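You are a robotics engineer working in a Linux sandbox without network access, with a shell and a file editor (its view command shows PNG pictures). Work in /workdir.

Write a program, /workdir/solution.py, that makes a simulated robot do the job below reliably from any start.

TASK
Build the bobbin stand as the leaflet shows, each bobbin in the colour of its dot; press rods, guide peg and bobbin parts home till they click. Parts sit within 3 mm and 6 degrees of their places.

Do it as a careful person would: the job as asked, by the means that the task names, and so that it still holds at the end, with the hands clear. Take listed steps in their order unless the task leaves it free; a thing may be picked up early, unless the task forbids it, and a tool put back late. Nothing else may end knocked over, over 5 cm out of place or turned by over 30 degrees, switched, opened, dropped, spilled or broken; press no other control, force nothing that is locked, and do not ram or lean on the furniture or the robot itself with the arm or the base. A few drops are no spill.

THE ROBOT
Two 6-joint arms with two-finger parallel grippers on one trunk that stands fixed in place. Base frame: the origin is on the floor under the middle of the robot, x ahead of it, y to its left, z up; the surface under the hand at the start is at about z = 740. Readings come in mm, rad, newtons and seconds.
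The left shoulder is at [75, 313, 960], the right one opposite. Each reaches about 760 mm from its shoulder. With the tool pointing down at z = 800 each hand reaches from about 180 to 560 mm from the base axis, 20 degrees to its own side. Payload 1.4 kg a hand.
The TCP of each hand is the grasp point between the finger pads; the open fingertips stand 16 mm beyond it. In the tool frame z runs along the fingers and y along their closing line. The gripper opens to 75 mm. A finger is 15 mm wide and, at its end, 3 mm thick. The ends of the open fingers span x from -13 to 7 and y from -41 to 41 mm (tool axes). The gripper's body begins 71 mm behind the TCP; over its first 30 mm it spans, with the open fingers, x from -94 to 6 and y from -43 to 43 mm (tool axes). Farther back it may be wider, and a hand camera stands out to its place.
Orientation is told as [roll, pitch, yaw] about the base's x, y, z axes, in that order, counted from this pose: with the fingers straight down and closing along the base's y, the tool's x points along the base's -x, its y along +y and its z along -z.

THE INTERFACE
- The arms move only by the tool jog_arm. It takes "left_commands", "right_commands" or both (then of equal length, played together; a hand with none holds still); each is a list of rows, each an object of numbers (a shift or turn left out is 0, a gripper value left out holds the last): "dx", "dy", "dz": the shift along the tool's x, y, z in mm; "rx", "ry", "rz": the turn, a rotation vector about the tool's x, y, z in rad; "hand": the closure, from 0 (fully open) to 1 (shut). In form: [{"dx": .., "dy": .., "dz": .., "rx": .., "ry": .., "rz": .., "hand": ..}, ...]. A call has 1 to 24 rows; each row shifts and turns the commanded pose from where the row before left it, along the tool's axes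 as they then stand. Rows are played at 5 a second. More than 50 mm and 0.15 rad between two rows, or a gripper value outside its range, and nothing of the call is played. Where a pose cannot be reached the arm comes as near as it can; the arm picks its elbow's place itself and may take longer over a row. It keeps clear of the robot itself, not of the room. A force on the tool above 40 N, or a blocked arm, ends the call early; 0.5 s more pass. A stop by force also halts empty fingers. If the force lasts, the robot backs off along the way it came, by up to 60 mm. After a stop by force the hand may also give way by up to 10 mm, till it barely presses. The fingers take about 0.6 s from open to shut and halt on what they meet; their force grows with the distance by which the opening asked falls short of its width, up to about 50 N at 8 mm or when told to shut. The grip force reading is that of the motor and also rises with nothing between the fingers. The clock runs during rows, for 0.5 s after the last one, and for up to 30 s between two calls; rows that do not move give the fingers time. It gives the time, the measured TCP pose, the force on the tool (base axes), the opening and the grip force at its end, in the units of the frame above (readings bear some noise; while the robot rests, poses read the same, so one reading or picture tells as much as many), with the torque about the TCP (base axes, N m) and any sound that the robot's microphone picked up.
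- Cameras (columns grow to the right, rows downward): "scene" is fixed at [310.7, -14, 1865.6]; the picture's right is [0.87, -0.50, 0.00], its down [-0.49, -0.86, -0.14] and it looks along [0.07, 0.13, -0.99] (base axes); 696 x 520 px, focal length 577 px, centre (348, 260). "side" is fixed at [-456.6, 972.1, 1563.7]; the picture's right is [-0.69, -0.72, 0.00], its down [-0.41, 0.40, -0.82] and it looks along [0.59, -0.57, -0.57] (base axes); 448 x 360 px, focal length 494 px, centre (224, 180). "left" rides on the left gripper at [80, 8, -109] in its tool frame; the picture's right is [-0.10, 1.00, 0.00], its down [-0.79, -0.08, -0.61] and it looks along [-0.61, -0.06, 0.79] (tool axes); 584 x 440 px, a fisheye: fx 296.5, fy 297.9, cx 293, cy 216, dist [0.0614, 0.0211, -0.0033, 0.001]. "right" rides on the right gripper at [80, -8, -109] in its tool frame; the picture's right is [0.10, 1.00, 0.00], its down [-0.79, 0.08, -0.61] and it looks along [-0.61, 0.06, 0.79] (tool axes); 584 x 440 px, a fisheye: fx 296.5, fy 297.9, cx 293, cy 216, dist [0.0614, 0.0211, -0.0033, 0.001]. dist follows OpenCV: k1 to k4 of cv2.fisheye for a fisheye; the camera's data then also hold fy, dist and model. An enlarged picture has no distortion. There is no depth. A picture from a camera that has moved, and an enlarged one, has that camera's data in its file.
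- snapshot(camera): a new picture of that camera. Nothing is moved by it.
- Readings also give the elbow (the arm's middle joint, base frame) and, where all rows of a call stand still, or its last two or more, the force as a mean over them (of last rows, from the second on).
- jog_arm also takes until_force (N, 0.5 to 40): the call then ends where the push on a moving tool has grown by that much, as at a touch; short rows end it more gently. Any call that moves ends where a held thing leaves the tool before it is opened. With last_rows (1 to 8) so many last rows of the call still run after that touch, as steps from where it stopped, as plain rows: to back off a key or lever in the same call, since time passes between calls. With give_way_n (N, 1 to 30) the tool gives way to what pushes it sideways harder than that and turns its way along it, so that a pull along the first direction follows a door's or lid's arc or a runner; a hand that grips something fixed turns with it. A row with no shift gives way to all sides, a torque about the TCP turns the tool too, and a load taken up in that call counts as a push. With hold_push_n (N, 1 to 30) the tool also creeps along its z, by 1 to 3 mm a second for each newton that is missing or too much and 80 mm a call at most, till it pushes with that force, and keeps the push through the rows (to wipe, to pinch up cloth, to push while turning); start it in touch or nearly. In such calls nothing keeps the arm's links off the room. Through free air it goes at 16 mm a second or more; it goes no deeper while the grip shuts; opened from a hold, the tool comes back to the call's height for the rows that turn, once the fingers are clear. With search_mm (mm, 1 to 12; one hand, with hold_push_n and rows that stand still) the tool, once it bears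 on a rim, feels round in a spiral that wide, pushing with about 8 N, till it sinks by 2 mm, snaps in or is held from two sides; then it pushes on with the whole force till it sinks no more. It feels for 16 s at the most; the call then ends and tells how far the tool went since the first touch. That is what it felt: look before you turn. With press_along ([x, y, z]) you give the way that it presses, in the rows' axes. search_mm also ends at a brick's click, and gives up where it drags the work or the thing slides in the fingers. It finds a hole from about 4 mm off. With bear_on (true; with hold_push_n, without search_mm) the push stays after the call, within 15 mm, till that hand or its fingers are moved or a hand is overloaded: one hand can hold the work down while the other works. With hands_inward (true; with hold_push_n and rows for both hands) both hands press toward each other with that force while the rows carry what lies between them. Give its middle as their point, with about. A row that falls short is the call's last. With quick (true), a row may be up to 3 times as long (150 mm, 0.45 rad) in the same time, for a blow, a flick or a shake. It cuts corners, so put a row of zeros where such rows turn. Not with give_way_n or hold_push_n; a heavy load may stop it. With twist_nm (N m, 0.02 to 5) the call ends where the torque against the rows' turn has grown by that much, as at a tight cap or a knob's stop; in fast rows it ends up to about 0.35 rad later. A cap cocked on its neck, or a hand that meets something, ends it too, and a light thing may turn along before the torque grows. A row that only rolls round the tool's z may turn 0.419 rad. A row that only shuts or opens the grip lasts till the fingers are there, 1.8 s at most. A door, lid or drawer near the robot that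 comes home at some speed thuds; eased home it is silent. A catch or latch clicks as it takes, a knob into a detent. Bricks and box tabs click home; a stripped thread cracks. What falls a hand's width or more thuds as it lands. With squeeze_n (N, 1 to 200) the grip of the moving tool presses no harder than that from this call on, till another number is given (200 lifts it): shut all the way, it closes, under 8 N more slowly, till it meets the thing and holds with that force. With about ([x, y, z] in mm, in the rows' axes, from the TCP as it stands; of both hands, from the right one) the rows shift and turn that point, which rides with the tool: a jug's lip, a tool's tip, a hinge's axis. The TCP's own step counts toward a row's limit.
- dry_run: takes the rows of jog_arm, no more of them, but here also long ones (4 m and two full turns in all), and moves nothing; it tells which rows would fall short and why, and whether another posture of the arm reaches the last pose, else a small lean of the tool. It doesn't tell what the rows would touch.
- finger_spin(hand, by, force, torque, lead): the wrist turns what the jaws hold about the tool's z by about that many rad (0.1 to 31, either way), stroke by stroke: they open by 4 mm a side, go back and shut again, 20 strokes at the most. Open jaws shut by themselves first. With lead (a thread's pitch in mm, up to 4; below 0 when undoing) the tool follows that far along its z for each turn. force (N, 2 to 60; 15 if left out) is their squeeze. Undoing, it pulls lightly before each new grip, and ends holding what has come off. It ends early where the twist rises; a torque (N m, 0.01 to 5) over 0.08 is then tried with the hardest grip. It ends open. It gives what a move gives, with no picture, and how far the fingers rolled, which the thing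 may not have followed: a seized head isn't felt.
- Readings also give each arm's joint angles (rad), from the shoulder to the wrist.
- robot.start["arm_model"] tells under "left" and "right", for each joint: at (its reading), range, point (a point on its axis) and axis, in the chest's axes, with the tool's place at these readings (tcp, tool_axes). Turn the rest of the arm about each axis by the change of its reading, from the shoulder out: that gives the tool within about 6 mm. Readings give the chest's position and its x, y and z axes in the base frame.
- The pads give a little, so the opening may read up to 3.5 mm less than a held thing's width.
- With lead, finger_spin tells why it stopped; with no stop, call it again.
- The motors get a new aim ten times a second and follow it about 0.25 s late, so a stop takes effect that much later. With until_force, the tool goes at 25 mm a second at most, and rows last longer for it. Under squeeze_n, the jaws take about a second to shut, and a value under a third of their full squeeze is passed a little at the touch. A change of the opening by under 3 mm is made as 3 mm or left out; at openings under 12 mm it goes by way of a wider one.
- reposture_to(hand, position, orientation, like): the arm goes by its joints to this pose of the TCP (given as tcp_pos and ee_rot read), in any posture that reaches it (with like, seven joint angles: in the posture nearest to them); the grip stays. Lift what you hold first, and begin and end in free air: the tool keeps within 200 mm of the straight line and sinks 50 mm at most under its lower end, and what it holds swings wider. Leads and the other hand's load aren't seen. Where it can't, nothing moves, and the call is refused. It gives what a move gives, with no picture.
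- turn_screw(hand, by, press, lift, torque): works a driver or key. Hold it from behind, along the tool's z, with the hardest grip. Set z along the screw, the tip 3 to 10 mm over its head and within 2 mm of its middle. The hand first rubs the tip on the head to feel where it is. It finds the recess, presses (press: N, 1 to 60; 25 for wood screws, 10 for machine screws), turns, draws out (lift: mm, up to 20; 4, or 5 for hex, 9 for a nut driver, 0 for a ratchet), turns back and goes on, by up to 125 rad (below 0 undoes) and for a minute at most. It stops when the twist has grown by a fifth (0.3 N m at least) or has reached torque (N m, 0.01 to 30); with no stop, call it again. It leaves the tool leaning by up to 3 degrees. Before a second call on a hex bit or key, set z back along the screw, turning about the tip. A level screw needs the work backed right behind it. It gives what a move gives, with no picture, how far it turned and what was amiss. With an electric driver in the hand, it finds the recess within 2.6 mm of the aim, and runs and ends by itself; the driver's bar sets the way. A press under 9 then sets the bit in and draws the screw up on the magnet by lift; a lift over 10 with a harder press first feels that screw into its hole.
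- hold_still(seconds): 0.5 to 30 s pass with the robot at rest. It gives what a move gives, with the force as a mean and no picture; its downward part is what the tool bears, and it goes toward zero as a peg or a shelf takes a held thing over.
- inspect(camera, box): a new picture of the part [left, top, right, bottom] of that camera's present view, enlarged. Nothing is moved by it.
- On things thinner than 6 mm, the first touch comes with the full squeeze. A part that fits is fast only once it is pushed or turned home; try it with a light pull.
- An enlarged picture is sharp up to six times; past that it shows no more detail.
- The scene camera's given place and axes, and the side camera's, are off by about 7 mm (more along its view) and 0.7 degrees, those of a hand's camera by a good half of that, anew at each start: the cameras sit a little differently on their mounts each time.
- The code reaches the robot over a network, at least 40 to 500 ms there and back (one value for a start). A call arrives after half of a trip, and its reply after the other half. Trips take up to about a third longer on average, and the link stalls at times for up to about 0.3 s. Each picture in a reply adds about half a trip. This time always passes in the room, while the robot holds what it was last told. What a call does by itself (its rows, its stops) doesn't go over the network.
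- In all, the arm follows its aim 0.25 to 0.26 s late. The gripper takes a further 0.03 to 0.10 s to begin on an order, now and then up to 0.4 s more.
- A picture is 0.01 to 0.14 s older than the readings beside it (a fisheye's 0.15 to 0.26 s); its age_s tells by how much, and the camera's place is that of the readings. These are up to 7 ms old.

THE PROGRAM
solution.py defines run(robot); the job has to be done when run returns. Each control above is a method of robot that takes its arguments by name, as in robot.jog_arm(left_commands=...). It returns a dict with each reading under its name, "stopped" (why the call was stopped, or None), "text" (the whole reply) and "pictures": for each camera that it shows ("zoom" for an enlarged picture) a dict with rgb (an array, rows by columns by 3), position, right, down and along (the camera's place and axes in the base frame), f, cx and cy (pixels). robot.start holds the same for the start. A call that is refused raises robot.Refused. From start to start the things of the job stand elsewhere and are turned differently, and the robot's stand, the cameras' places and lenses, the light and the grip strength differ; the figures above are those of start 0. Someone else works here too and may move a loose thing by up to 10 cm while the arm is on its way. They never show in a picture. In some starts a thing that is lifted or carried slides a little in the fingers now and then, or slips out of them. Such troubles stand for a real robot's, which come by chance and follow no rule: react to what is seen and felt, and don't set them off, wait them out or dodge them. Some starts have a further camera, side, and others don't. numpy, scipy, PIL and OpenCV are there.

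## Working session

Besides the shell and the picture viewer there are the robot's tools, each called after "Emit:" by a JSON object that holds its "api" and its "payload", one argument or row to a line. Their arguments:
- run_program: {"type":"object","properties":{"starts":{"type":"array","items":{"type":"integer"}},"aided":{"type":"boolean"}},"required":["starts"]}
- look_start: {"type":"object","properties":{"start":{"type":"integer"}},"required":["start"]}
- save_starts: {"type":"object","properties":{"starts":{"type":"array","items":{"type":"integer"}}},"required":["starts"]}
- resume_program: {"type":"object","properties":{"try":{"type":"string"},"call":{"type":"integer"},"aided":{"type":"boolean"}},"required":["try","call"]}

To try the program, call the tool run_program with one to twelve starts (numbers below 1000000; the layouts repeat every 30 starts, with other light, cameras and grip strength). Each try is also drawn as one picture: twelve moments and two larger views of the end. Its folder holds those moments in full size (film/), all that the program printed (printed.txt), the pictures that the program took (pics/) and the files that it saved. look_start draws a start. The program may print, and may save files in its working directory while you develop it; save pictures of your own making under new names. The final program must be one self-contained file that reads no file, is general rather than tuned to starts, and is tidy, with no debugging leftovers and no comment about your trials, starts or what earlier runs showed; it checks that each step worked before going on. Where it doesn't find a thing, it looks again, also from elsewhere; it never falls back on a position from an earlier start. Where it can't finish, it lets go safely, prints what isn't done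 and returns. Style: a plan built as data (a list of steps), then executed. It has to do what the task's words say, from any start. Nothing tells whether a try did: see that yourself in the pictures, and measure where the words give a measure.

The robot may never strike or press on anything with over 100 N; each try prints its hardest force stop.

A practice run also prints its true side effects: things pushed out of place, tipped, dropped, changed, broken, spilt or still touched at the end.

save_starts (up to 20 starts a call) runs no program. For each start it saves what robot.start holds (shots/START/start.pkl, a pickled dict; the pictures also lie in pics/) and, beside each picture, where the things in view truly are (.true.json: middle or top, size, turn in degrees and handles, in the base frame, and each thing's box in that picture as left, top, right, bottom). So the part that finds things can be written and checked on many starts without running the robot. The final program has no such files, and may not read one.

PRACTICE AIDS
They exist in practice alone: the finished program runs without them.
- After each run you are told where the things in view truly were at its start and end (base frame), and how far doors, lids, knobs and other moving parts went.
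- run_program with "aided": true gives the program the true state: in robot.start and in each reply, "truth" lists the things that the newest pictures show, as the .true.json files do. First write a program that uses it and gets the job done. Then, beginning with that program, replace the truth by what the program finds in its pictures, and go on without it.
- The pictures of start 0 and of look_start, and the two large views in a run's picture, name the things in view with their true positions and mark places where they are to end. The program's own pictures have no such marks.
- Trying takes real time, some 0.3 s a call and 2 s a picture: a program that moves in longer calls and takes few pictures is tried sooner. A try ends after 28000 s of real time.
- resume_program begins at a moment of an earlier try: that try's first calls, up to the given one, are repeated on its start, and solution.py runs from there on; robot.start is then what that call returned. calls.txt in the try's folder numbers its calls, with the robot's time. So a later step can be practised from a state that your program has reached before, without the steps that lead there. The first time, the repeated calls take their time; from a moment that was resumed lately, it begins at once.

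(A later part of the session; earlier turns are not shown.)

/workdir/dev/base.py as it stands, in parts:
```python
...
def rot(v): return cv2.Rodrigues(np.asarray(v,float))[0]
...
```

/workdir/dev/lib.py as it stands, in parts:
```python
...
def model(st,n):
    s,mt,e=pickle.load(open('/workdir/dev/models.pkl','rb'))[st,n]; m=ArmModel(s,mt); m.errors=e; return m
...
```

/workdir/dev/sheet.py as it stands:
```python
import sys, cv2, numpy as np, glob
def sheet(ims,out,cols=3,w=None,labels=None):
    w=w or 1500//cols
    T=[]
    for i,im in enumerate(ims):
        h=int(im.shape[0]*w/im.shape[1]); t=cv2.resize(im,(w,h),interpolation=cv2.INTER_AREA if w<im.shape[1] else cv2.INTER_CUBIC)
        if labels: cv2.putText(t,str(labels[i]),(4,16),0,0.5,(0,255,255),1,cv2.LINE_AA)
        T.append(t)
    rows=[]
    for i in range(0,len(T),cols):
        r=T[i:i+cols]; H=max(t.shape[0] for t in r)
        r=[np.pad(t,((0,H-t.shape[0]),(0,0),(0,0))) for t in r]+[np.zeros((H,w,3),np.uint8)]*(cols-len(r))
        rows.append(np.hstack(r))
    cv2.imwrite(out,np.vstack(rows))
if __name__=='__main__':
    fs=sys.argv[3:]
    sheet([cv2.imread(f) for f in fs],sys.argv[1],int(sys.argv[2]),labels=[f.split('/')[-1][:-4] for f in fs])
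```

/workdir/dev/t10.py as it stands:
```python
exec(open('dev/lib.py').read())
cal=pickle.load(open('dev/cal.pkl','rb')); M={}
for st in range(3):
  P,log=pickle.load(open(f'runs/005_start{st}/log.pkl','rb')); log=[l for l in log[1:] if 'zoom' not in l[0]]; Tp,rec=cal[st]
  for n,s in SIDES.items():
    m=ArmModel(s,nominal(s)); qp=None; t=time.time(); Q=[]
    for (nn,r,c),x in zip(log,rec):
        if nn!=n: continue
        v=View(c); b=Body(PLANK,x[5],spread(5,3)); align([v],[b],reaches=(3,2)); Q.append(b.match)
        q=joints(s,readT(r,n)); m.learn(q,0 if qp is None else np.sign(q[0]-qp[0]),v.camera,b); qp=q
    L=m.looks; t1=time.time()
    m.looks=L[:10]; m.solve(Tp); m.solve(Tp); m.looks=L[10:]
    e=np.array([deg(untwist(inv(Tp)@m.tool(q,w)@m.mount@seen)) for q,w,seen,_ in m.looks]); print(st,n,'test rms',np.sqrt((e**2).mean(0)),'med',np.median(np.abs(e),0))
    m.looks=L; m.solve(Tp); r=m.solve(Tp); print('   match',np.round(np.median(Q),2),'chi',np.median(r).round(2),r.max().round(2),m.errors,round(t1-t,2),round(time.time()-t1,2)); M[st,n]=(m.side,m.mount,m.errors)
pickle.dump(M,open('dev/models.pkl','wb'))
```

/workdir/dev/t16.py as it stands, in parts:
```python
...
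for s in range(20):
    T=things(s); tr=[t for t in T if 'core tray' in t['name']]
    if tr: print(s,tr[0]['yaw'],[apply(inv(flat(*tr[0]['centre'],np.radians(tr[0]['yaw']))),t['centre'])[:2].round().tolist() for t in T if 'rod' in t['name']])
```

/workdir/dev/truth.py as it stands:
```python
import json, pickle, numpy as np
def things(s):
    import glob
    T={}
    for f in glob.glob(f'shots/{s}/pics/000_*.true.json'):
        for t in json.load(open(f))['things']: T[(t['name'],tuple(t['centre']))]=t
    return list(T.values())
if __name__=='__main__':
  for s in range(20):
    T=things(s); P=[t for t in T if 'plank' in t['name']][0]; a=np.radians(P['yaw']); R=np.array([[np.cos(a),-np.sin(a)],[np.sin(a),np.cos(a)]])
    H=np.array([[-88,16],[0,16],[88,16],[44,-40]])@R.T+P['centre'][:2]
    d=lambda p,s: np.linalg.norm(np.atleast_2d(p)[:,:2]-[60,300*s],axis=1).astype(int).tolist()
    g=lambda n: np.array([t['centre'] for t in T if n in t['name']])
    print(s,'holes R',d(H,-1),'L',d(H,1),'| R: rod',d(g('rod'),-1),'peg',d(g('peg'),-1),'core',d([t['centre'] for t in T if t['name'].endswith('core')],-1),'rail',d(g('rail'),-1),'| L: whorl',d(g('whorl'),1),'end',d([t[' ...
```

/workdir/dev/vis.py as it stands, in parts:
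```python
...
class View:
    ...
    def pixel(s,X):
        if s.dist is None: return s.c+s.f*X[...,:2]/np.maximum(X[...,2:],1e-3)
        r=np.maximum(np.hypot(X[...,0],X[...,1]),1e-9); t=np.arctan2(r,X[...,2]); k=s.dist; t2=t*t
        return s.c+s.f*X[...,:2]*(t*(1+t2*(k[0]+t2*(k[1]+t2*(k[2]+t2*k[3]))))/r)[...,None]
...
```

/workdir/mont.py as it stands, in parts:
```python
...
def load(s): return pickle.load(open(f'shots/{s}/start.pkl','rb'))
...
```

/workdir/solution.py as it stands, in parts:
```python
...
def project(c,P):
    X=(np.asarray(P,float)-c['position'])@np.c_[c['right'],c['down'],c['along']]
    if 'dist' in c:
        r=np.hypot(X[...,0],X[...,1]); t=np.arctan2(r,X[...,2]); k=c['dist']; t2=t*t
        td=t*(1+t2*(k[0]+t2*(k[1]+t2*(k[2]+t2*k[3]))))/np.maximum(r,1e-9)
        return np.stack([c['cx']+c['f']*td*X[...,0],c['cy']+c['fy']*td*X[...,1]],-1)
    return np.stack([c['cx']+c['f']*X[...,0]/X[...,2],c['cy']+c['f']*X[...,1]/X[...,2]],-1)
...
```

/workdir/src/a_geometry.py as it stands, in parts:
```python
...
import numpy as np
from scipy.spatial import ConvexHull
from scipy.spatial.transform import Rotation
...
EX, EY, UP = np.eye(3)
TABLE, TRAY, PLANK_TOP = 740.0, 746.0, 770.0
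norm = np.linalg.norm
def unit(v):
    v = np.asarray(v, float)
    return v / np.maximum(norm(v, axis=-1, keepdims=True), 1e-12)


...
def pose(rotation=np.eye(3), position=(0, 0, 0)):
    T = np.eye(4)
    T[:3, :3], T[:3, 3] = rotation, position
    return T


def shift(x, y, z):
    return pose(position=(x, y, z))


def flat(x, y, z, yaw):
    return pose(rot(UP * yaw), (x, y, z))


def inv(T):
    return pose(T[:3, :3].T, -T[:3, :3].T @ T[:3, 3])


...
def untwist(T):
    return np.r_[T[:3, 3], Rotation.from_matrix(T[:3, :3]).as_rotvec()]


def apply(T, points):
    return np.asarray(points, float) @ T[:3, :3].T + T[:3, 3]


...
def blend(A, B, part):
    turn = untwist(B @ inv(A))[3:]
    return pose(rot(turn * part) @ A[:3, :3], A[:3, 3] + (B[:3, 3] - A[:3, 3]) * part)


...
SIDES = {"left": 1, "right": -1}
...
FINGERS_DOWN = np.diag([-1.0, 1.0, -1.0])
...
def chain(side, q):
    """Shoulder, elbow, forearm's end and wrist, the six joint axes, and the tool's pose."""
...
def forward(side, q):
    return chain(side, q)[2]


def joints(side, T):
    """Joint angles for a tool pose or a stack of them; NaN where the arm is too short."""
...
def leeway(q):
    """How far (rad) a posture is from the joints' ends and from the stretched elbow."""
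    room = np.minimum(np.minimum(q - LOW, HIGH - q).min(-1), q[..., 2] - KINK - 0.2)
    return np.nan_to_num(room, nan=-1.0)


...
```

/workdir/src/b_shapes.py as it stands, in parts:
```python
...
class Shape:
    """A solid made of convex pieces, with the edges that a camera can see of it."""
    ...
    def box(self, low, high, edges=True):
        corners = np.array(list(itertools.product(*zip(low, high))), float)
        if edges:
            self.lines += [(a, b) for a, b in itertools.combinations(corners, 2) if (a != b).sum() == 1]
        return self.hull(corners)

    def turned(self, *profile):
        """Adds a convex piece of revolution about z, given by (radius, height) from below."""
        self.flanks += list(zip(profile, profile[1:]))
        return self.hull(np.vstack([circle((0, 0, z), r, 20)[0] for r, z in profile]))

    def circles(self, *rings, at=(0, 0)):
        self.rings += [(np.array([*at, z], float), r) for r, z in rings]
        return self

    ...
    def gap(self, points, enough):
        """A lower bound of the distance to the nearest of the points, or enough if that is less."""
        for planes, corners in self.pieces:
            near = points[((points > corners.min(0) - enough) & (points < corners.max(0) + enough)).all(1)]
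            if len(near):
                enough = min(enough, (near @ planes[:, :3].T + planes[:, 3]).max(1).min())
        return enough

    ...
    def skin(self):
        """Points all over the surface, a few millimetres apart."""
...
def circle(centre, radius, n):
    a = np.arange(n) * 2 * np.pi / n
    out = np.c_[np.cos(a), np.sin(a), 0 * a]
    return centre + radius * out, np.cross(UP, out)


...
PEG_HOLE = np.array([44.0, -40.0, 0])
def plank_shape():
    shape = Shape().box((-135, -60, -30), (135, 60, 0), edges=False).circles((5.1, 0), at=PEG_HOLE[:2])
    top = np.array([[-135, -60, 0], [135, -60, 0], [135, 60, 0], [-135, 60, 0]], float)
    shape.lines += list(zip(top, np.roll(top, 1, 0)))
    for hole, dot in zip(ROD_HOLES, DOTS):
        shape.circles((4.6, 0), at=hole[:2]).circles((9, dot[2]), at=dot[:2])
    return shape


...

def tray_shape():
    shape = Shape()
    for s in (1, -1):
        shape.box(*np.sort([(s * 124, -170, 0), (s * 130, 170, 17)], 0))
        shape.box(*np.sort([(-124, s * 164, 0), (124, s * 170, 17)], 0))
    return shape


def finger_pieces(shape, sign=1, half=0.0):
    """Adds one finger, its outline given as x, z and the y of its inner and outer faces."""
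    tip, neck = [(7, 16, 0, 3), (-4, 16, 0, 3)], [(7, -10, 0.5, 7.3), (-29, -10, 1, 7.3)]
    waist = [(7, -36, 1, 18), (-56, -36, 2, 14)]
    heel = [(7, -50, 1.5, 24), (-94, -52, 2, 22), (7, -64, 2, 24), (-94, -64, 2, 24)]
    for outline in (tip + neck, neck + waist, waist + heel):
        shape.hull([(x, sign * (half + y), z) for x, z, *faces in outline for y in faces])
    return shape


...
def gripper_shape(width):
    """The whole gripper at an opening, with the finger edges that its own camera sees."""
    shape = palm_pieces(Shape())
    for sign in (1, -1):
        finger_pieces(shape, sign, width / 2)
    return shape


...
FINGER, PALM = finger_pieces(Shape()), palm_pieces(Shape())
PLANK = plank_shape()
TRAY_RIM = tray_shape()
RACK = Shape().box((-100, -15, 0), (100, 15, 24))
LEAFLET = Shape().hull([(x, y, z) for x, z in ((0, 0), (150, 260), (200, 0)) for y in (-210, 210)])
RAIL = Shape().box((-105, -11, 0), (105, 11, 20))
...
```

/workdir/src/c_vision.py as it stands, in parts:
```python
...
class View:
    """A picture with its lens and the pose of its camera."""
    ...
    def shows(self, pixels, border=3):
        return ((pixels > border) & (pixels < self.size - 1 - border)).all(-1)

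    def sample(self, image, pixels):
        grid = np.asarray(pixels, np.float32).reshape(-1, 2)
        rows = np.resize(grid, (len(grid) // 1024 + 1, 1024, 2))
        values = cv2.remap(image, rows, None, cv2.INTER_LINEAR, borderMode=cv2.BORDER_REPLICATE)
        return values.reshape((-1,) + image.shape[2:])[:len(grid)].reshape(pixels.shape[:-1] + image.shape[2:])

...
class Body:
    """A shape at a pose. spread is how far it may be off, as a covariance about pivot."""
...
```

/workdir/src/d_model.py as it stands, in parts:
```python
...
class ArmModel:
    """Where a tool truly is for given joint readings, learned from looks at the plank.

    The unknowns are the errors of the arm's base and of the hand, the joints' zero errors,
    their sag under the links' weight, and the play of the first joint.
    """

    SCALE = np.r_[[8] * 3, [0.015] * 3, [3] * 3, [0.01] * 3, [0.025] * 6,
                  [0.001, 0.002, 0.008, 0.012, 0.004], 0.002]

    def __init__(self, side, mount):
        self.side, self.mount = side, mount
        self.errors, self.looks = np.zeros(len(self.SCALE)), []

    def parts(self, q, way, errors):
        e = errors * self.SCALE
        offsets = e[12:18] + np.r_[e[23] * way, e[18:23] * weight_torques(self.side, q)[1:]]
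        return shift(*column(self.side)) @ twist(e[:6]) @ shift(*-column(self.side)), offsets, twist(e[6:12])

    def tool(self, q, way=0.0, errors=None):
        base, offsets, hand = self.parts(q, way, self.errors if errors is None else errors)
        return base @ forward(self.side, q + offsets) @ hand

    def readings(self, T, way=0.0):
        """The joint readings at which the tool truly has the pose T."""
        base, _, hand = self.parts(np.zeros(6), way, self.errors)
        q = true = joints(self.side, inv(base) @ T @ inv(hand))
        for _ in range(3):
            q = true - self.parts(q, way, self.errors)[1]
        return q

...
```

View /workdir/pics/a.png

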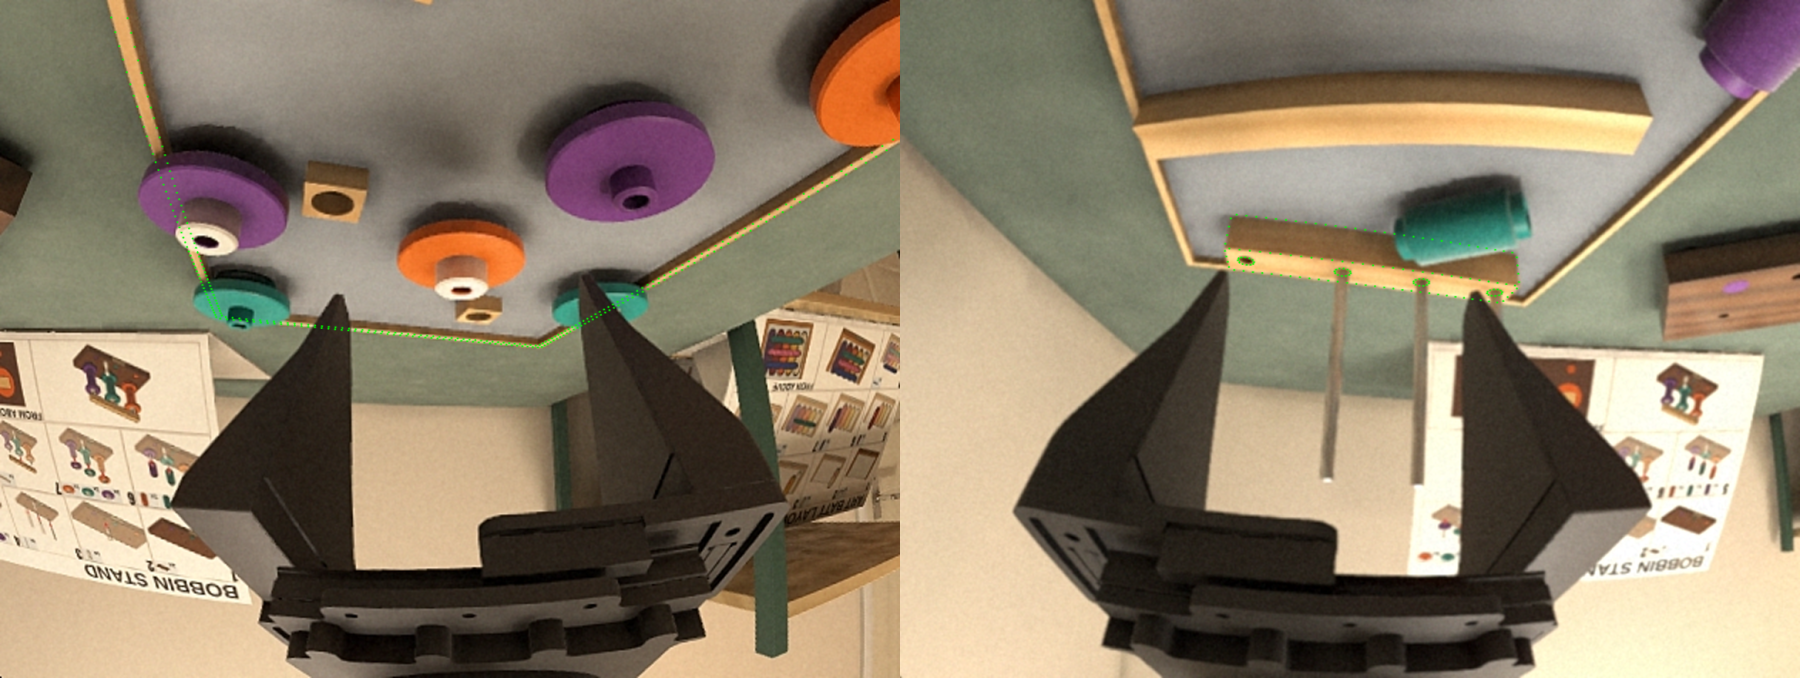

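```bash
cd /workdir
python3 - <<'EOF'
p='src/b_shapes.py'; s=open(p).read()
a=s.index('def tray_shape'); b=s.index('def finger_pieces')
s=s[:a]+'''def tray_shape():
    shape = Shape()
    for s in (1, -1):
        shape.box(*np.sort([(s * 125, -170, 0), (s * 130, 170, 12)], 0), edges=False)
        shape.box(*np.sort([(-130, s * 165, 0), (130, s * 170, 12)], 0), edges=False)
    return shape.frame(130, 170, 12).frame(125, 165, 12)


'''+s[b:]
s=s.replace('''    def turned(self''','''    def frame(self, x, y, z):
        corners = np.array([(-x, -y, z), (x, -y, z), (x, y, z), (-x, y, z)], float)
        self.lines += list(zip(corners, np.roll(corners, 1, 0)))
        return self

    def turned(self''')
s=s.replace('''    shape = Shape().box((-135, -60, -30), (135, 60, 0), edges=False).circles((5.1, 0), at=PEG_HOLE[:2])
    top = np.array([[-135, -60, 0], [135, -60, 0], [135, 60, 0], [-135, 60, 0]], float)
    shape.lines += list(zip(top, np.roll(top, 1, 0)))
''','''    shape = Shape().box((-135, -60, -30), (135, 60, 0), edges=False).frame(135, 60, 0)
    shape.circles((5.1, 0), at=PEG_HOLE[:2])
''')
s=s.replace('''TRAY_RIM = tray_shape()
RACK = Shape().box((-100, -15, 0), (100, 15, 24))
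''','''DISC_TRAY = tray_shape()
CORE_TRAY = tray_shape().box((-92, 106, 6), (92, 134, 30))
RACK_HOLES = [np.array([x, 120.0, 6]) for x in (-80, -30, 20, 80)]
STAND = Shape().box((20, -435, 800), (165, 435, 897)).box((-90, -45, 897), (10, 45, 1300))
STAND.box((15, 255, 897), (110, 345, 1000)).box((15, -345, 897), (110, -255, 1000))
''')
open(p,'w').write(s)
p='src/d_model.py'; s=open(p).read()
s=s.replace('''                  [0.001, 0.002, 0.008, 0.012, 0.004], 0.002]
''','''                  [0.0005, 0.001, 0.003, 0.006, 0.002], 0.001]
    USUAL = np.r_[8, 0, 0, 0, -0.012, 0, [0] * 9, 0.03, 0, 0, [0.0005, 0.0007, 0.007, 0.012, 0], -0.0015]
''').replace("e = errors * self.SCALE","e = self.USUAL + errors * self.SCALE")
s=s.replace('''        e = self.USUAL''','''        e = self.USUAL''')
open(p,'w').write(s)
EOF
python3 dev/t10.py | grep -v match
cat > src/e_room.py <<'EOF'


# ---------------------------------------------------------------- collisions

LINK_RADIUS = 42.0
Load = namedtuple("Load", "shape pose")


def link_points(side, q):
    """Points along the axes of the upper arm, and along those of the forearm and wrist."""
    (shoulder, elbow, fore, wrist), _, _ = chain(side, q)
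    return np.linspace(shoulder, elbow, 9), np.r_[np.linspace(elbow, fore, 9), np.linspace(fore, wrist, 3)]


def arm_points(side, q, T, width):
    """Points all over an arm, for the other arm to keep away from."""
    ball = LINK_RADIUS * unit([v for v in itertools.product((-1, 0, 1), repeat=3) if any(v)])
    finger = FINGER.skin[::3] + (0, width / 2, 0)
    hand = apply(T, np.r_[PALM.skin[::6], finger, finger * (1, -1, 1)])
    return np.r_[hand, (np.vstack(link_points(side, q))[:, None] + ball).reshape(-1, 3)]


class Clutter:
    """All that an arm must not touch: points on things, the floor under them and the wall."""

    def __init__(self, points, wall, floor=TRAY):
        self.points, self.wall, self.floor = points, wall, floor

    def slack(self, side, T, width, load=None, enough=8.0):
        """The room (mm) left around the arm beyond its safety margins, up to enough."""
        q = joints(side, T)
        if leeway(q) < 0:
            return -100.0
        upper, links = link_points(side, q)
        finger = FINGER.corners + (0, width / 2, 0)
        tips, palm = apply(T, np.r_[finger, finger * (1, -1, 1)]), apply(T, PALM.corners)
        outermost = min(tips[:, 1].min(), palm[:, 1].min(), links[:, 1].min() - LINK_RADIUS)
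        local = apply(inv(T), self.points[norm(self.points - apply(T, (-10, 0, -90)), axis=1) < 150 + enough])
        slack = min(enough, tips[:, 2].min() - self.floor - 1, palm[:, 2].min() - self.floor - 4, outermost - self.wall,
                    PALM.gap(apply(inv(T), upper), 99) - LINK_RADIUS - 5)
        if slack > 0:
            slack = PALM.gap(local, slack + 4) - 4
            local[:, 1] = np.abs(local[:, 1]) - width / 2
            slack = FINGER.gap(local, slack + 1) - 1
        reach = LINK_RADIUS + 8 + enough
        near = self.points[((self.points > links.min(0) - reach) & (self.points < links.max(0) + reach)).all(1)]
        if slack > 0 and len(near):
            slack = min(slack, cdist(near, links).min() - LINK_RADIUS - 8)
        if slack > 0 and load:
            at = T @ load.pose
            slack = min(load.shape.gap(apply(inv(at), self.points), slack),
                        apply(at, load.shape.corners)[:, 2].min() - self.floor)
        return slack

    def route(self, side, start, goal, width, load, margin):
        """Postures from start to goal that keep margin mm of slack, or None."""
        ends = [forward(side, q) for q in (start, goal)]
        spare = [self.slack(side, T, width, load, margin) for T in ends]

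        def clear(a, b):
            path = between(side, a, b, 12, 0.06)
            for i in sorted(range(len(path)), key=lambda i: i % 5):
                T = forward(side, path[i])
                need = min(s - 1 + 0.1 * norm(T[:3, 3] - end[:3, 3]) for s, end in zip(spare, ends))
                if self.slack(side, T, width, load, margin) < min(need, margin):
                    return False
            return True

        if clear(start, goal):
            return [start, goal]
        rng = np.random.default_rng(0)
        for scatter in np.linspace(0, 1, 60):
            stops = []
            for T in ends:
                away = rng.uniform(40, 200) * UP - rng.uniform(0, 100) * T[:3, 2] + scatter * rng.normal(0, 60, 3)
                stops.append(joints(side, shift(*away) @ T) + scatter * rng.normal(0, 0.15, 6))
            for via in ([stops[0]], [stops[1]], stops):
                path = [start, *via, goal]
                if leeway(np.array(via)).min() > 0.05 and all(clear(a, b) for a, b in zip(path, path[1:])):
                    return path
        return None


def between(side, a, b, mm, turn):
    """Postures after a up to b, evenly spaced, in steps of the tool under mm and turn."""
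    tools = [forward(side, q) for q in np.linspace(a, b, 7)]
    steps = np.array([untwist(inv(A) @ B) for A, B in zip(tools, tools[1:])])
    count = int(6 * max(norm(steps[:, :3], axis=1).max() / mm, norm(steps[:, 3:], axis=1).max() / turn)) + 1
    return np.linspace(a, b, count + 1)[1:]
EOF
cat > src/f_arm.py <<'EOF'


# ---------------------------------------------------------------------- arms

class Trouble(Exception):
    """A step did not work out; it may be tried again."""


class Rig:
    """The robot with both arms, whose state follows every reply."""

    def __init__(self, robot):
        self.robot, self.sounds = robot, []
        self.arms = [Arm(self, name) for name in SIDES]
        self.note(robot.start)

    def note(self, reply):
        for arm in self.arms:
            arm.read(reply)
        self.reply = reply  #dev
        return reply

    def call(self, tool, **arguments):
        try:
            return self.note(getattr(self.robot, tool)(**arguments))
        except self.robot.Refused as refusal:
            raise Trouble(f"{tool} was refused: {refusal}")

    def picture(self, camera, box=None):
        if box is None:
            return self.robot.snapshot(camera=camera)["pictures"][camera]
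        return self.robot.inspect(camera=camera, box=box)["pictures"]["zoom"]

    def zoom(self, name, whole, points):
        """An enlarged view of the points by the camera whose whole view is given."""
        pixels = whole.project(points)
        middle, half = (pixels.min(0) + pixels.max(0)) / 2, max(np.ptp(pixels, axis=0).max() / 2 + 12, 50)
        half = np.minimum(half, whole.size / 2)
        middle = np.clip(middle, half, whole.size - half)
        return View(self.picture(name, [int(v) for v in (*(middle - half), *(middle + half))]), whole.camera)


class Arm:
    def __init__(self, rig, name):
        self.rig, self.name, self.side = rig, name, SIDES[name]
        self.q, self.way, self.load = None, 0.0, None
        self.lens = View(rig.robot.start["pictures"][name])
        self.model = ArmModel(self.side, inv(self.told(rig.robot.start)) @ self.lens.camera)

    def told(self, reply):
        turn = Rotation.from_euler("xyz", reply[f"{self.name}_ee_rot"]).as_matrix()
        return pose(turn @ FINGERS_DOWN, reply[f"{self.name}_tcp_pos"])

    def read(self, reply):
        q = joints(self.side, self.told(reply))
        if np.isnan(q).any():
            q = np.delete(reply[f"{self.name}_joint angles"], 2)
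        if self.q is not None:
            self.way = np.clip(self.way + (q[0] - self.q[0]) / 0.0015, -1, 1)
        self.q, self.tool = q, self.model.tool(q, self.way)
        self.width, self.force = reply[f"{self.name}_grip_width"], np.array(reply[f"{self.name}_ft_force"])

    @property
    def other(self):
        return self.rig.arms[self is self.rig.arms[0]]

    def body(self):
        return Body(gripper_shape(round(self.width)), self.tool)

    def look(self, points=None):
        """A picture of the hand's camera, enlarged on the points if there are any."""
        self.lens.camera = self.tool @ self.model.mount
        if points is None:
            return View(self.rig.picture(self.name), self.lens.camera)
        return self.rig.zoom(self.name, self.lens, points)

    def jog(self, rows, **options):
        for first in range(0, len(rows), 24):
            reply = self.rig.call("jog_arm", **{f"{self.name}_commands": rows[first:first + 24]}, **options)
            if reply["stopped"]:
                break
        return reply

    def rows(self, postures):
        tools = [forward(self.side, q) for q in (self.q, *postures)]
        steps = [untwist(inv(A) @ B) for A, B in zip(tools, tools[1:])]
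        return [dict(zip(("dx", "dy", "dz", "rx", "ry", "rz"), step.tolist())) for step in steps]

    def posture(self, T):
        q = self.model.readings(T, self.way)
        if leeway(q) < -0.15:
            raise Trouble(f"the {self.name} arm cannot reach there")
        return q

    def follow(self, path, speed=44):
        """Goes through a list of postures, starting and ending gently."""
        fine = np.vstack([between(self.side, a, b, speed / 4, speed / 1300) for a, b in zip(path, path[1:])])
        marks, last = [0], len(fine) - 1
        while marks[-1] < last:
            marks.append(marks[-1] + int(np.clip(min(marks[-1] + 2, (last - marks[-1]) / 2), 1, 4)))
        return self.jog(self.rows(fine[marks]) + [{}])

    def straight(self, T, step=15, rest=0, **options):
        """Moves the tool along a straight line to the pose T."""
        change = untwist(inv(self.tool) @ T)
        count = int(max(norm(change[:3]) / step, norm(change[3:]) / 0.08)) + 1
        postures = [self.posture(blend(self.tool, T, (i + 1) / count)) for i in range(count)]
        return self.jog(self.rows(postures) + [{}] * rest, **options)

    def open(self, width):
        """Sets the fingers to an opening; 0 grips."""
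        return self.jog([{"hand": float(np.clip(1 - width / 75, 0, 1))}, {}])
EOF
sed -i 's/^from scipy.spatial import ConvexHull/from scipy.spatial import ConvexHull\nfrom scipy.spatial.distance import cdist/' src/a_geometry.py
cat > build.py <<'EOF'
#!/usr/bin/env python3
"""build.py [final | dev files...]: concatenates src/ into solution.py"""
import glob, sys
text=''.join(open(f).read() for f in sorted(glob.glob('/workdir/src/[a-z]_*.py')))
if sys.argv[1:]==['final']:
    text=''.join(l for l in text.splitlines(True) if not l.rstrip().endswith('#dev'))
else:
    text+='\n'+open('/workdir/dev/trace.py').read()+''.join('\n'+open(f).read() for f in sys.argv[1:])
compile(text,'solution.py','exec'); open('/workdir/solution.py','w').write(text); print(len(text.splitlines()),'lines')
EOF
chmod +x build.py
```

```text
0 left test rms [0.51 0.38 0.48 0.18 0.16 0.11] med [0.33 0.29 0.38 0.09 0.09 0.07]
0 right test rms [1.19 0.77 0.56 0.24 0.09 0.06] med [0.31 0.23 0.34 0.06 0.05 0.05]
1 left test rms [0.45 0.63 0.35 0.19 0.15 0.1 ] med [0.2  0.43 0.3  0.09 0.1  0.06]
1 right test rms [0.62 0.43 0.36 0.13 0.12 0.08] med [0.32 0.28 0.33 0.09 0.06 0.06]
2 left test rms [0.53 0.59 0.48 0.25 0.11 0.1 ] med [0.35 0.41 0.41 0.14 0.09 0.09]
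2 right test rms [0.53 0.41 0.41 0.09 0.12 0.13] med [0.23 0.3  0.34 0.07 0.09 0.09]
```

```bash
cd /workdir; cat > dev/t17.py <<'EOF'
exec(open('dev/lib.py').read())
import json
from truth import things
D={}
for s in range(20):
    S=pickle.load(open(f'shots/{s}/start.pkl','rb')); v=View(S['pictures']['scene']); T=json.load(open(f'shots/{s}/pics/000_scene.true.json'))['things']
    L=np.log(cv2.GaussianBlur(v.rgb,(0,0),.6)+8); F=np.dstack([L[...,0]-L[...,1],L[...,2]-L[...,1],L.max(-1)])
    # offset of the picture from the truth boxes
    off=np.median([np.array([(t['box'][0]+t['box'][2])/2,(t['box'][1]+t['box'][3])/2])-v.project(np.array(t['centre'])) for t in T if 'box' in t and ('whorl' in t['name'] or 'end' in t['name'][-4:])],0)-.5
    X,Y=np.meshgrid(np.arange(260,620,5.),np.arange(-400,650,5.)); u=v.project(np.stack([X,Y,0*X+740],-1)); G=v.sample(F,u)[v.shows(u)]
    ref=np.median(G,0); g=G[np.argsort(G[:,0]+G[:,1])[:len(G)//2]]; ref=np.median(g,0); D.setdefault('ref',[]).append(ref[None])
    def add(k,P): u=v.project(P)+off; D.setdefault(k,[]).append(np.median(v.sample(F,u),0)[None]-ref) if v.shows(u).all() else 0
    for t in T:
        if 'box' not in t: continue
        n=t['name']; c=np.array(t['centre']); R=flat(*c,np.radians(t['yaw']))
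        if 'whorl' in n or n.endswith('end'): add(n.split()[0],circle(c+[0,0,4],22,12)[0])
        if n.endswith('end'): add('hub',circle(c+[0,0,15],9,12)[0])
        if n.endswith('core'): add(n.split()[0]+' core',circle(c+[0,0,12],5,12)[0])
        if 'peg' in n: add('peg',circle(c+[0,0,5],2,12)[0])
        if 'rail' in n: add('rail',apply(R,[[x,0,10] for x in range(-90,91,10)]))
        if 'tray' in n: add('tray',apply(R,[[x,y,-4] for x in range(-100,101,20) for y in range(-140,141,20)]))
        if 'plank' in n:
            add('plank',apply(R,[[x,y,15] for x in range(-120,121,10) for y in (-15,40)])); add('mat',apply(R,[[x,y,-15] for x in range(-120,121,10) for y in (-90,90)]))
            for d,k in zip(DOTS,('orange','teal','purple')): add(k+' dot',apply(R,circle(d+[0,0,15],3,6)[0]))
for k,a in D.items(): a=np.vstack(a); print(k.ljust(12),len(a),*[np.percentile(a[:,i],[0,10,50,90,100]) for i in range(3)])
EOF
python3 dev/t17.py
```

```text
ref          20 [-0.14 -0.11 -0.05 -0.02  0.04] [-0.2  -0.19 -0.14 -0.09 -0.04] [4.84 4.9  4.98 5.11 5.24]
plank        20 [0.1  0.2  0.28 0.31 0.33] [-0.08 -0.08 -0.04  0.02  0.08] [-0.1  -0.04  0.08  0.2   0.27]
mat          20 [-0.01 -0.   -0.    0.01  0.03] [-0.    0.    0.01  0.02  0.06] [-0.23 -0.16 -0.06  0.01  0.11]
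orange dot   20 [0.1  0.12 0.4  0.56 0.62] [-0.39 -0.3  -0.2   0.06  0.1 ] [-0.72 -0.56  0.49  0.6   0.62]
teal dot     20 [-0.65 -0.49 -0.37 -0.01  0.13] [0.02 0.03 0.04 0.06 0.08] [-1.11 -0.04  0.22  0.32  0.47]
purple dot   20 [0.12 0.25 0.37 0.42 0.46] [0.1  0.22 0.45 0.56 0.58] [-0.67  0.02  0.17  0.31  0.34]
orange       39 [0.24 0.41 0.5  0.65 0.72] [-0.7  -0.46 -0.32 -0.24 -0.06] [0.06 0.38 0.55 0.62 0.69]
teal         40 [-0.87 -0.79 -0.69 -0.48 -0.43] [0.02 0.03 0.04 0.05 0.05] [0.08 0.15 0.22 0.28 0.3 ]
purple       40 [0.1  0.35 0.44 0.49 0.51] [0.09 0.47 0.57 0.62 0.65] [0.02 0.07 0.19 0.26 0.3 ]
rail         20 [0.07 0.12 0.22 0.28 0.3 ] [-0.27 -0.26 -0.21  0.03  0.07] [-0.27  0.02  0.44  0.52  0.59]
orange core  19 [0.14 0.4  0.76 0.78 0.79] [-0.76 -0.74 -0.67 -0.12  0.01] [-0.8  -0.01  0.33  0.4   0.53]
hub          59 [-0.04  0.02  0.07  0.13  0.17] [0.01 0.04 0.09 0.15 0.22] [0.01 0.33 0.54 0.64 0.72]
teal core    19 [-0.86 -0.85 -0.83 -0.41 -0.03] [0.01 0.02 0.03 0.04 0.08] [-0.39 -0.29 -0.14 -0.04  0.01]
purple core  20 [0.11 0.39 0.51 0.53 0.58] [0.07 0.48 0.65 0.68 0.71] [-0.56 -0.4  -0.19 -0.11 -0.  ]
tray         20 [0.05 0.05 0.06 0.06 0.08] [0.09 0.1  0.11 0.11 0.12] [-0.18 -0.08  0.19  0.25  0.29]
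peg          19 [0.05 0.05 0.1  0.12 0.2 ] [-0.12  0.03  0.06  0.1   0.1 ] [-0.43 -0.28  0.43  0.6   0.64]
```

```bash
cd /workdir; cat > src/g_find.py <<'EOF'


# ------------------------------------------------------------ finding things

COLOURS = ("orange", "teal", "purple")
CELL = 2.0
FIELD = np.array([[100.0, -650.0], [900.0, 820.0]])


def ramp(value, low, high):
    return np.clip((value - low) / (high - low), 0, 1)


def tones(view):
    """Logarithmic redness, blueness and brightness of each pixel."""
    r, g, b = np.log(cv2.GaussianBlur(view.rgb, (0, 0), 0.6) + 8).transpose(2, 0, 1)
    return np.dstack([r - g, b - g, np.max([r, g, b], 0)])


def mat_tone(view):
    """The tones of the green table mat, which serve as this picture's white balance."""
    x, y = np.meshgrid(np.arange(260, 620, 5.0), np.arange(-400, 650, 5.0))
    pixels = view.project(np.stack([x, y, 0 * x + TABLE], -1))
    seen = view.sample(tones(view), pixels[view.shows(pixels)])
    seen = seen[seen[:, 2] > np.percentile(seen[:, 2], 70) - 0.6]
    return np.median(seen[np.argsort(seen[:, 0] + seen[:, 1])[:len(seen) // 3 + 1]], 0)


def materials(view, mat):
    """For each material, how much each pixel looks like it (0 to 1)."""
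    red, blue, bright = (tones(view) - mat).transpose(2, 0, 1)
    grey = ramp(np.hypot(red - 0.07, blue - 0.07), 0.24, 0.14)
    return {"orange": ramp(red, 0.28, 0.42) * ramp(blue, -0.05, -0.18),
            "teal": ramp(red, -0.15, -0.35),
            "purple": ramp(blue, 0.18, 0.35) * ramp(red, 0.1, 0.25),
            "beech": ramp(red - blue, 0.12, 0.3) * ramp(blue, -0.02, -0.12) * ramp(red, 0.55, 0.4) * ramp(bright, -0.3, 0.1),
            "walnut": ramp(red, 0.08, 0.2) * ramp(np.abs(blue + 0.05), 0.3, 0.2),
            "white": grey * ramp(bright, 0.1, 0.6),
            "lit": ramp(bright, -0.75, -0.55)}


class Survey:
    """Maps of the table from above, one for each material and height, merged from several views."""

    def __init__(self, views, covers=()):
        self.sources, self.maps = [], {}
        for view in views:
            looks = materials(view, view.mat)
            for body in covers:
                for _, corners in body.shape.pieces:
                    corners = apply(body.pose, corners)
                    if apply(inv(view.camera), corners)[:, 2].min() > 20:
                        cv2.fillConvexPoly(looks["lit"], cv2.convexHull(view.project(corners).astype(np.int32)), 0)
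            self.sources.append((view, looks))
        self.grid = np.stack(np.meshgrid(*(np.arange(*span, CELL) for span in FIELD.T), indexing="ij"), -1)

    def map(self, material, height):
        if (material, height) not in self.maps:
            points = np.dstack([self.grid, np.full(self.grid.shape[:2], height)])
            total, weight = 0.0, 0.02
            for view, looks in self.sources:
                pixels, rays = view.project(points), points - view.camera[:3, 3]
                lit, value = view.sample(np.dstack([looks["lit"], looks[material]]), pixels).transpose(2, 0, 1)
                distance = norm(rays, axis=-1)
                share = lit * view.shows(pixels) * np.minimum(view.focal[0] / distance, 1) * (rays[..., 2] / distance) ** 4
                total, weight = total + share * value, weight + share
            self.maps[material, height] = np.pad(np.float32(total / weight), 150)
        return self.maps[material, height]

    def search(self, template, yaws, region=FIELD, count=3):
        """The best places (score, x, y, yaw) of a template: rows of material, height, points, weight."""
        (x0, y0), (x1, y1) = ((np.clip(region, *FIELD) - FIELD[0]) / CELL).astype(int)
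        scores = np.zeros((len(yaws), x1 - x0, y1 - y0), np.float32)
        for score, yaw in zip(scores, yaws):
            for material, height, points, weight in template:
                image = self.map(material, height)
                steps = np.rint(points @ rot(UP * yaw)[:2, :2].T / CELL).astype(int) + 150
                score += sum(image[x0 + i:x1 + i, y0 + j:y1 + j] for i, j in steps) * (weight / len(points))
        best, found = scores.max(0), []
        for _ in range(count):
            i, j = np.unravel_index(best.argmax(), best.shape)
            found.append((float(best[i, j]), *self.grid[x0 + i, y0 + j], yaws[scores[:, i, j].argmax()]))
            cv2.circle(best, (int(j), int(i)), 12, -9, -1)
        return found


def ring(radius, at=(0, 0), n=16):
    return circle(0, radius, n)[0][:, :2] + at[:2]


def patch(x, y, nx, ny, at=(0, 0)):
    return np.array(list(itertools.product(np.linspace(-x, x, nx), np.linspace(-y, y, ny)))) + at


def border(x, y, nx, ny, at=(0, 0)):
    return np.r_[patch(x, y, nx, 2, at), patch(x, y, 2, ny + 2, at)[np.arange(2 * ny + 4) % (ny + 2) % (ny + 1) > 0]]


def degrees(*span):
    return np.radians(np.arange(*span))


PLANK_TEMPLATE = [("walnut", PLANK_TOP, border(128, 53, 10, 4), 0.5), ("walnut", PLANK_TOP, border(147, 72, 10, 4), -0.5)]
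PLANK_TEMPLATE += [(colour, PLANK_TOP, ring(radius, dot, 6), weight) for colour, dot in zip(COLOURS, DOTS)
                   for radius, weight in ((4, 0.2), (16, -0.2))]
RIM_TEMPLATE = [("beech", 750.0, border(127.5, 167.5, 14, 16), 1.3), ("beech", 750.0, border(141, 181, 7, 8), -1)]
RACK_TEMPLATE = [("beech", 768.0, patch(86, 8, 12, 2, (0, 120)), 0.4)] + [(*row[:3], row[3] * 0.6) for row in RIM_TEMPLATE]
LEAFLET_TEMPLATE = [("white", TABLE + up * 0.866, patch(0, 200, 1, 12, (up / 2, 0)), weight)
                    for up, weight in ((8, 0.6), (60, 0.4))] + [("white", TABLE, patch(0, 200, 1, 12, (-15, 0)), -1)]
EOF
cat > dev/t18.py <<'EOF'
exec(open('dev/lib.py').read())
from truth import things
def TT(c): return {
 'whorl':([(c,762.,ring(24),.7),(c,762.,ring(14),.3),(c,762.,ring(37),-.8),('white',774.,ring(8.5,n=8),-.7)],[0]),
 'end':([(c,762.,ring(24),.6),(c,762.,ring(37),-.8),('white',774.,ring(8.5,n=8),.5)],[0]),
 'core':([(c,763.,np.r_[patch(22,11,5,3),patch(31,6,2,2)],1),(c,763.,border(41,23,6,3),-1)],degrees(0,180,7.5)),
 'core^':([(c,805.,ring(12.5),1),(c,805.,ring(26),-1)],[0])}
O={'peg':([('white',755.,np.r_[patch(4,5,2,2,(-11,0)),patch(3,5,2,2,(23,0)),patch(6,2,3,2,(6,0))],2.2),('white',755.,border(31,15,7,2,(5,0)),-2.2)],degrees(0,360,10)),
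 'rail':([('beech',764.,patch(101,7,14,2),1),('beech',764.,patch(95,20,10,2),-.6),('beech',764.,patch(113,5,2,2),-.4)],degrees(0,180,2)),
 'plank':(PLANK_TEMPLATE,degrees(0,360,4)),'end tray':(RIM_TEMPLATE,degrees(-114,-65,1.5)),'core tray':(RACK_TEMPLATE,degrees(-114,-65,1.5)),'leaflet':(LEAFLET_TEMPLATE,degrees(-21,22,3))}
ims=[]
for s in map(int,sys.argv[1:]):
    S=pickle.load(open(f'shots/{s}/start.pkl','rb')); v=View(S['pictures']['scene']); v.mat=mat_tone(v); sv=Survey([v]); T=things(s); t=time.time(); out=[]
    J=dict(O); [J.update({f'{c} bobbin {k}':x for k,x in TT(c).items()}) for c in COLOURS]
    for n,(tp,yaws) in J.items():
        reg=np.array({'plank':[[250,-150],[620,250]],'end tray':[[250,250],[550,600]],'core tray':[[250,-400],[550,-80]],'leaflet':[[560,-200],[880,350]]}.get(n,FIELD))
        f=sv.search(tp,yaws,reg,2); tr=[x for x in T if n.strip('^') in x['name'] and not(n.endswith('end') and 'tray' in x['name'])]
        e=norm(np.array(f[0][1:3])-tr[0]['centre'][:2]) if tr else -1
        out.append(f"{n[0]+n[-4:]} {f[0][0]:.2f}/{f[1][0]:.2f}"+(f" **{e:.0f}**" if e>25 else ''))
    print(s,round(time.time()-t),' | '.join(out))
    ims.append(np.hstack([(255*np.dstack([sv.map(m,762.) for m in ms]))[150:-150,150:-150][::-1,::-1].astype(np.uint8) for ms in (('purple','teal','orange'),('white','beech','walnut'))]))
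sheet(ims,'pics/a.png',2,980)
EOF
python3 dev/t18.py 0 2 4 5 6 8 12 15 16 19
```

```text
0 2 ppeg 1.49/1.49 **815** | rrail 0.84/0.82 **122** | plank 0.93/0.34 | etray 0.59/0.37 | ctray 0.76/0.48 | lflet 0.70/0.63 | ohorl 0.61/0.56 | o end 1.03/0.59 | ocore 0.68/0.60 **748** | oore^ 0.96/0.64 | thorl 0.95/0.57 | t end 1.01/0.57 | tcore 0.86/0.63 | tore^ 0.81/0.81 | phorl 0.94/0.53 | p end 1.04/0.56 | pcore 0.68/0.64 **585** | pore^ 0.95/0.63
2 2 ppeg 1.73/1.27 | rrail 0.80/0.78 **100** | plank 1.00/0.38 | etray 0.58/0.56 **64** | ctray 0.73/0.49 | lflet 0.63/0.58 | ohorl 0.89/0.61 | o end 0.97/0.57 | ocore 0.95/0.64 | oore^ 0.77/0.77 **31** | thorl 0.90/0.49 | t end 0.95/0.54 | tcore 0.95/0.63 | tore^ 0.79/0.77 | phorl 0.88/0.51 | p end 0.97/0.53 | pcore 0.95/0.62 | pore^ 0.77/0.77 **27**
4 2 ppeg 1.51/1.22 | rrail 0.93/0.83 | plank 1.02/0.36 | etray 0.74/0.62 | ctray 0.92/0.61 | lflet 0.57/0.53 | ohorl 0.91/0.57 | o end 0.89/0.54 | ocore 0.95/0.63 | oore^ 0.78/0.77 **31** | thorl 0.91/0.49 **27** | t end 0.87/0.54 | tcore 0.94/0.64 | tore^ 0.76/0.74 **36** | phorl 0.90/0.57 | p end 0.90/0.54 | pcore 0.95/0.63 | pore^ 0.77/0.77 **44**
5 2 ppeg 1.63/1.26 | rrail 0.86/0.81 **26** | plank 0.64/0.33 | etray 0.51/0.36 | ctray 0.71/0.52 **26** | lflet 0.57/0.52 | ohorl 0.95/0.60 | o end 0.97/0.57 | ocore 0.68/0.58 **636** | oore^ 0.85/0.62 **47** | thorl 0.95/0.50 | t end 0.97/0.57 | tcore 0.63/0.62 **712** | tore^ 0.81/0.52 **29** | phorl 0.95/0.53 | p end 0.97/0.57 | pcore 0.91/0.64 **27** | pore^ 0.73/0.71
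6 2 ppeg 1.62/1.25 | rrail 0.82/0.79 **109** | plank 0.95/0.35 | etray 0.95/0.74 | ctray 0.90/0.56 | lflet 0.60/0.54 | ohorl 0.90/0.63 | o end 0.93/0.54 | ocore 0.96/0.65 | oore^ 0.78/0.78 | thorl 0.91/0.51 | t end 0.84/0.54 | tcore 0.96/0.63 | tore^ 0.75/0.75 | phorl 0.88/0.49 | p end 0.90/0.53 | pcore 0.96/0.65 | pore^ 0.77/0.77
8 2 ppeg 1.34/1.31 **518** | rrail 0.96/0.82 | plank 0.78/0.36 | etray 0.69/0.44 | ctray 0.99/0.62 | lflet 0.61/0.56 | ohorl 0.90/0.54 | o end 1.00/0.54 | ocore 0.94/0.71 | oore^ 0.77/0.77 **558** | thorl 0.94/0.51 | t end 0.90/0.56 | tcore 0.94/0.64 | tore^ 0.77/0.77 | phorl 0.92/0.45 | p end 1.02/0.55 | pcore 0.65/0.61 **675** | pore^ 0.89/0.53
12 2 ppeg 1.18/1.02 | rrail 0.92/0.82 | plank 0.76/0.33 | etray 0.42/0.39 | ctray 0.92/0.60 | lflet 0.41/0.38 | ohorl 0.54/0.50 **151** | o end 0.82/0.37 | ocore 0.95/0.61 | oore^ 0.77/0.77 **29** | thorl 0.95/0.55 | t end 0.85/0.57 | tcore 0.95/0.64 | tore^ 0.77/0.77 **30** | phorl 0.95/0.59 | p end 0.85/0.57 | pcore 0.94/0.65 | pore^ 0.75/0.74 **27**
15 2 ppeg 1.93/1.69 | rrail 0.96/0.87 | plank 1.03/0.37 | etray 0.94/0.61 | ctray 1.07/0.69 | lflet 0.76/0.69 | ohorl 0.94/0.62 | o end 1.04/0.63 | ocore 0.96/0.73 | oore^ 0.78/0.78 | thorl 0.94/0.53 | t end 1.02/0.56 | tcore 0.96/0.67 | tore^ 0.78/0.78 **25** | phorl 0.94/0.51 | p end 1.04/0.57 | pcore 0.96/0.67 | pore^ 0.77/0.77
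16 2 ppeg 1.64/1.63 **456** | rrail 0.94/0.82 | plank 0.94/0.40 | etray 0.48/0.34 | ctray 0.95/0.64 | lflet 0.64/0.58 | ohorl 0.94/0.64 | o end 0.79/0.59 | ocore 0.95/0.64 | oore^ 0.77/0.77 | thorl 0.94/0.50 | t end 0.97/0.56 | tcore 0.94/0.63 | tore^ 0.77/0.77 | phorl 0.93/0.53 | p end 0.73/0.56 | pcore 0.95/0.65 | pore^ 0.77/0.77
19 2 ppeg 1.98/1.74 | rrail 0.91/0.82 | plank 1.03/0.36 | etray 0.59/0.50 **26** | ctray 0.78/0.54 | lflet 0.75/0.68 | ohorl 0.93/0.61 **28** | o end 1.04/0.62 **26** | ocore 0.68/0.67 **630** | oore^ 0.63/0.58 **446** | thorl 0.94/0.53 **27** | t end 1.02/0.56 **27** | tcore 0.96/0.64 | tore^ 0.78/0.77 **28** | phorl 0.93/0.55 **28** | p end 1.03/0.57 | pcore 0.66/0.61 **632** | pore^ 0.95/0.71 **27**
```

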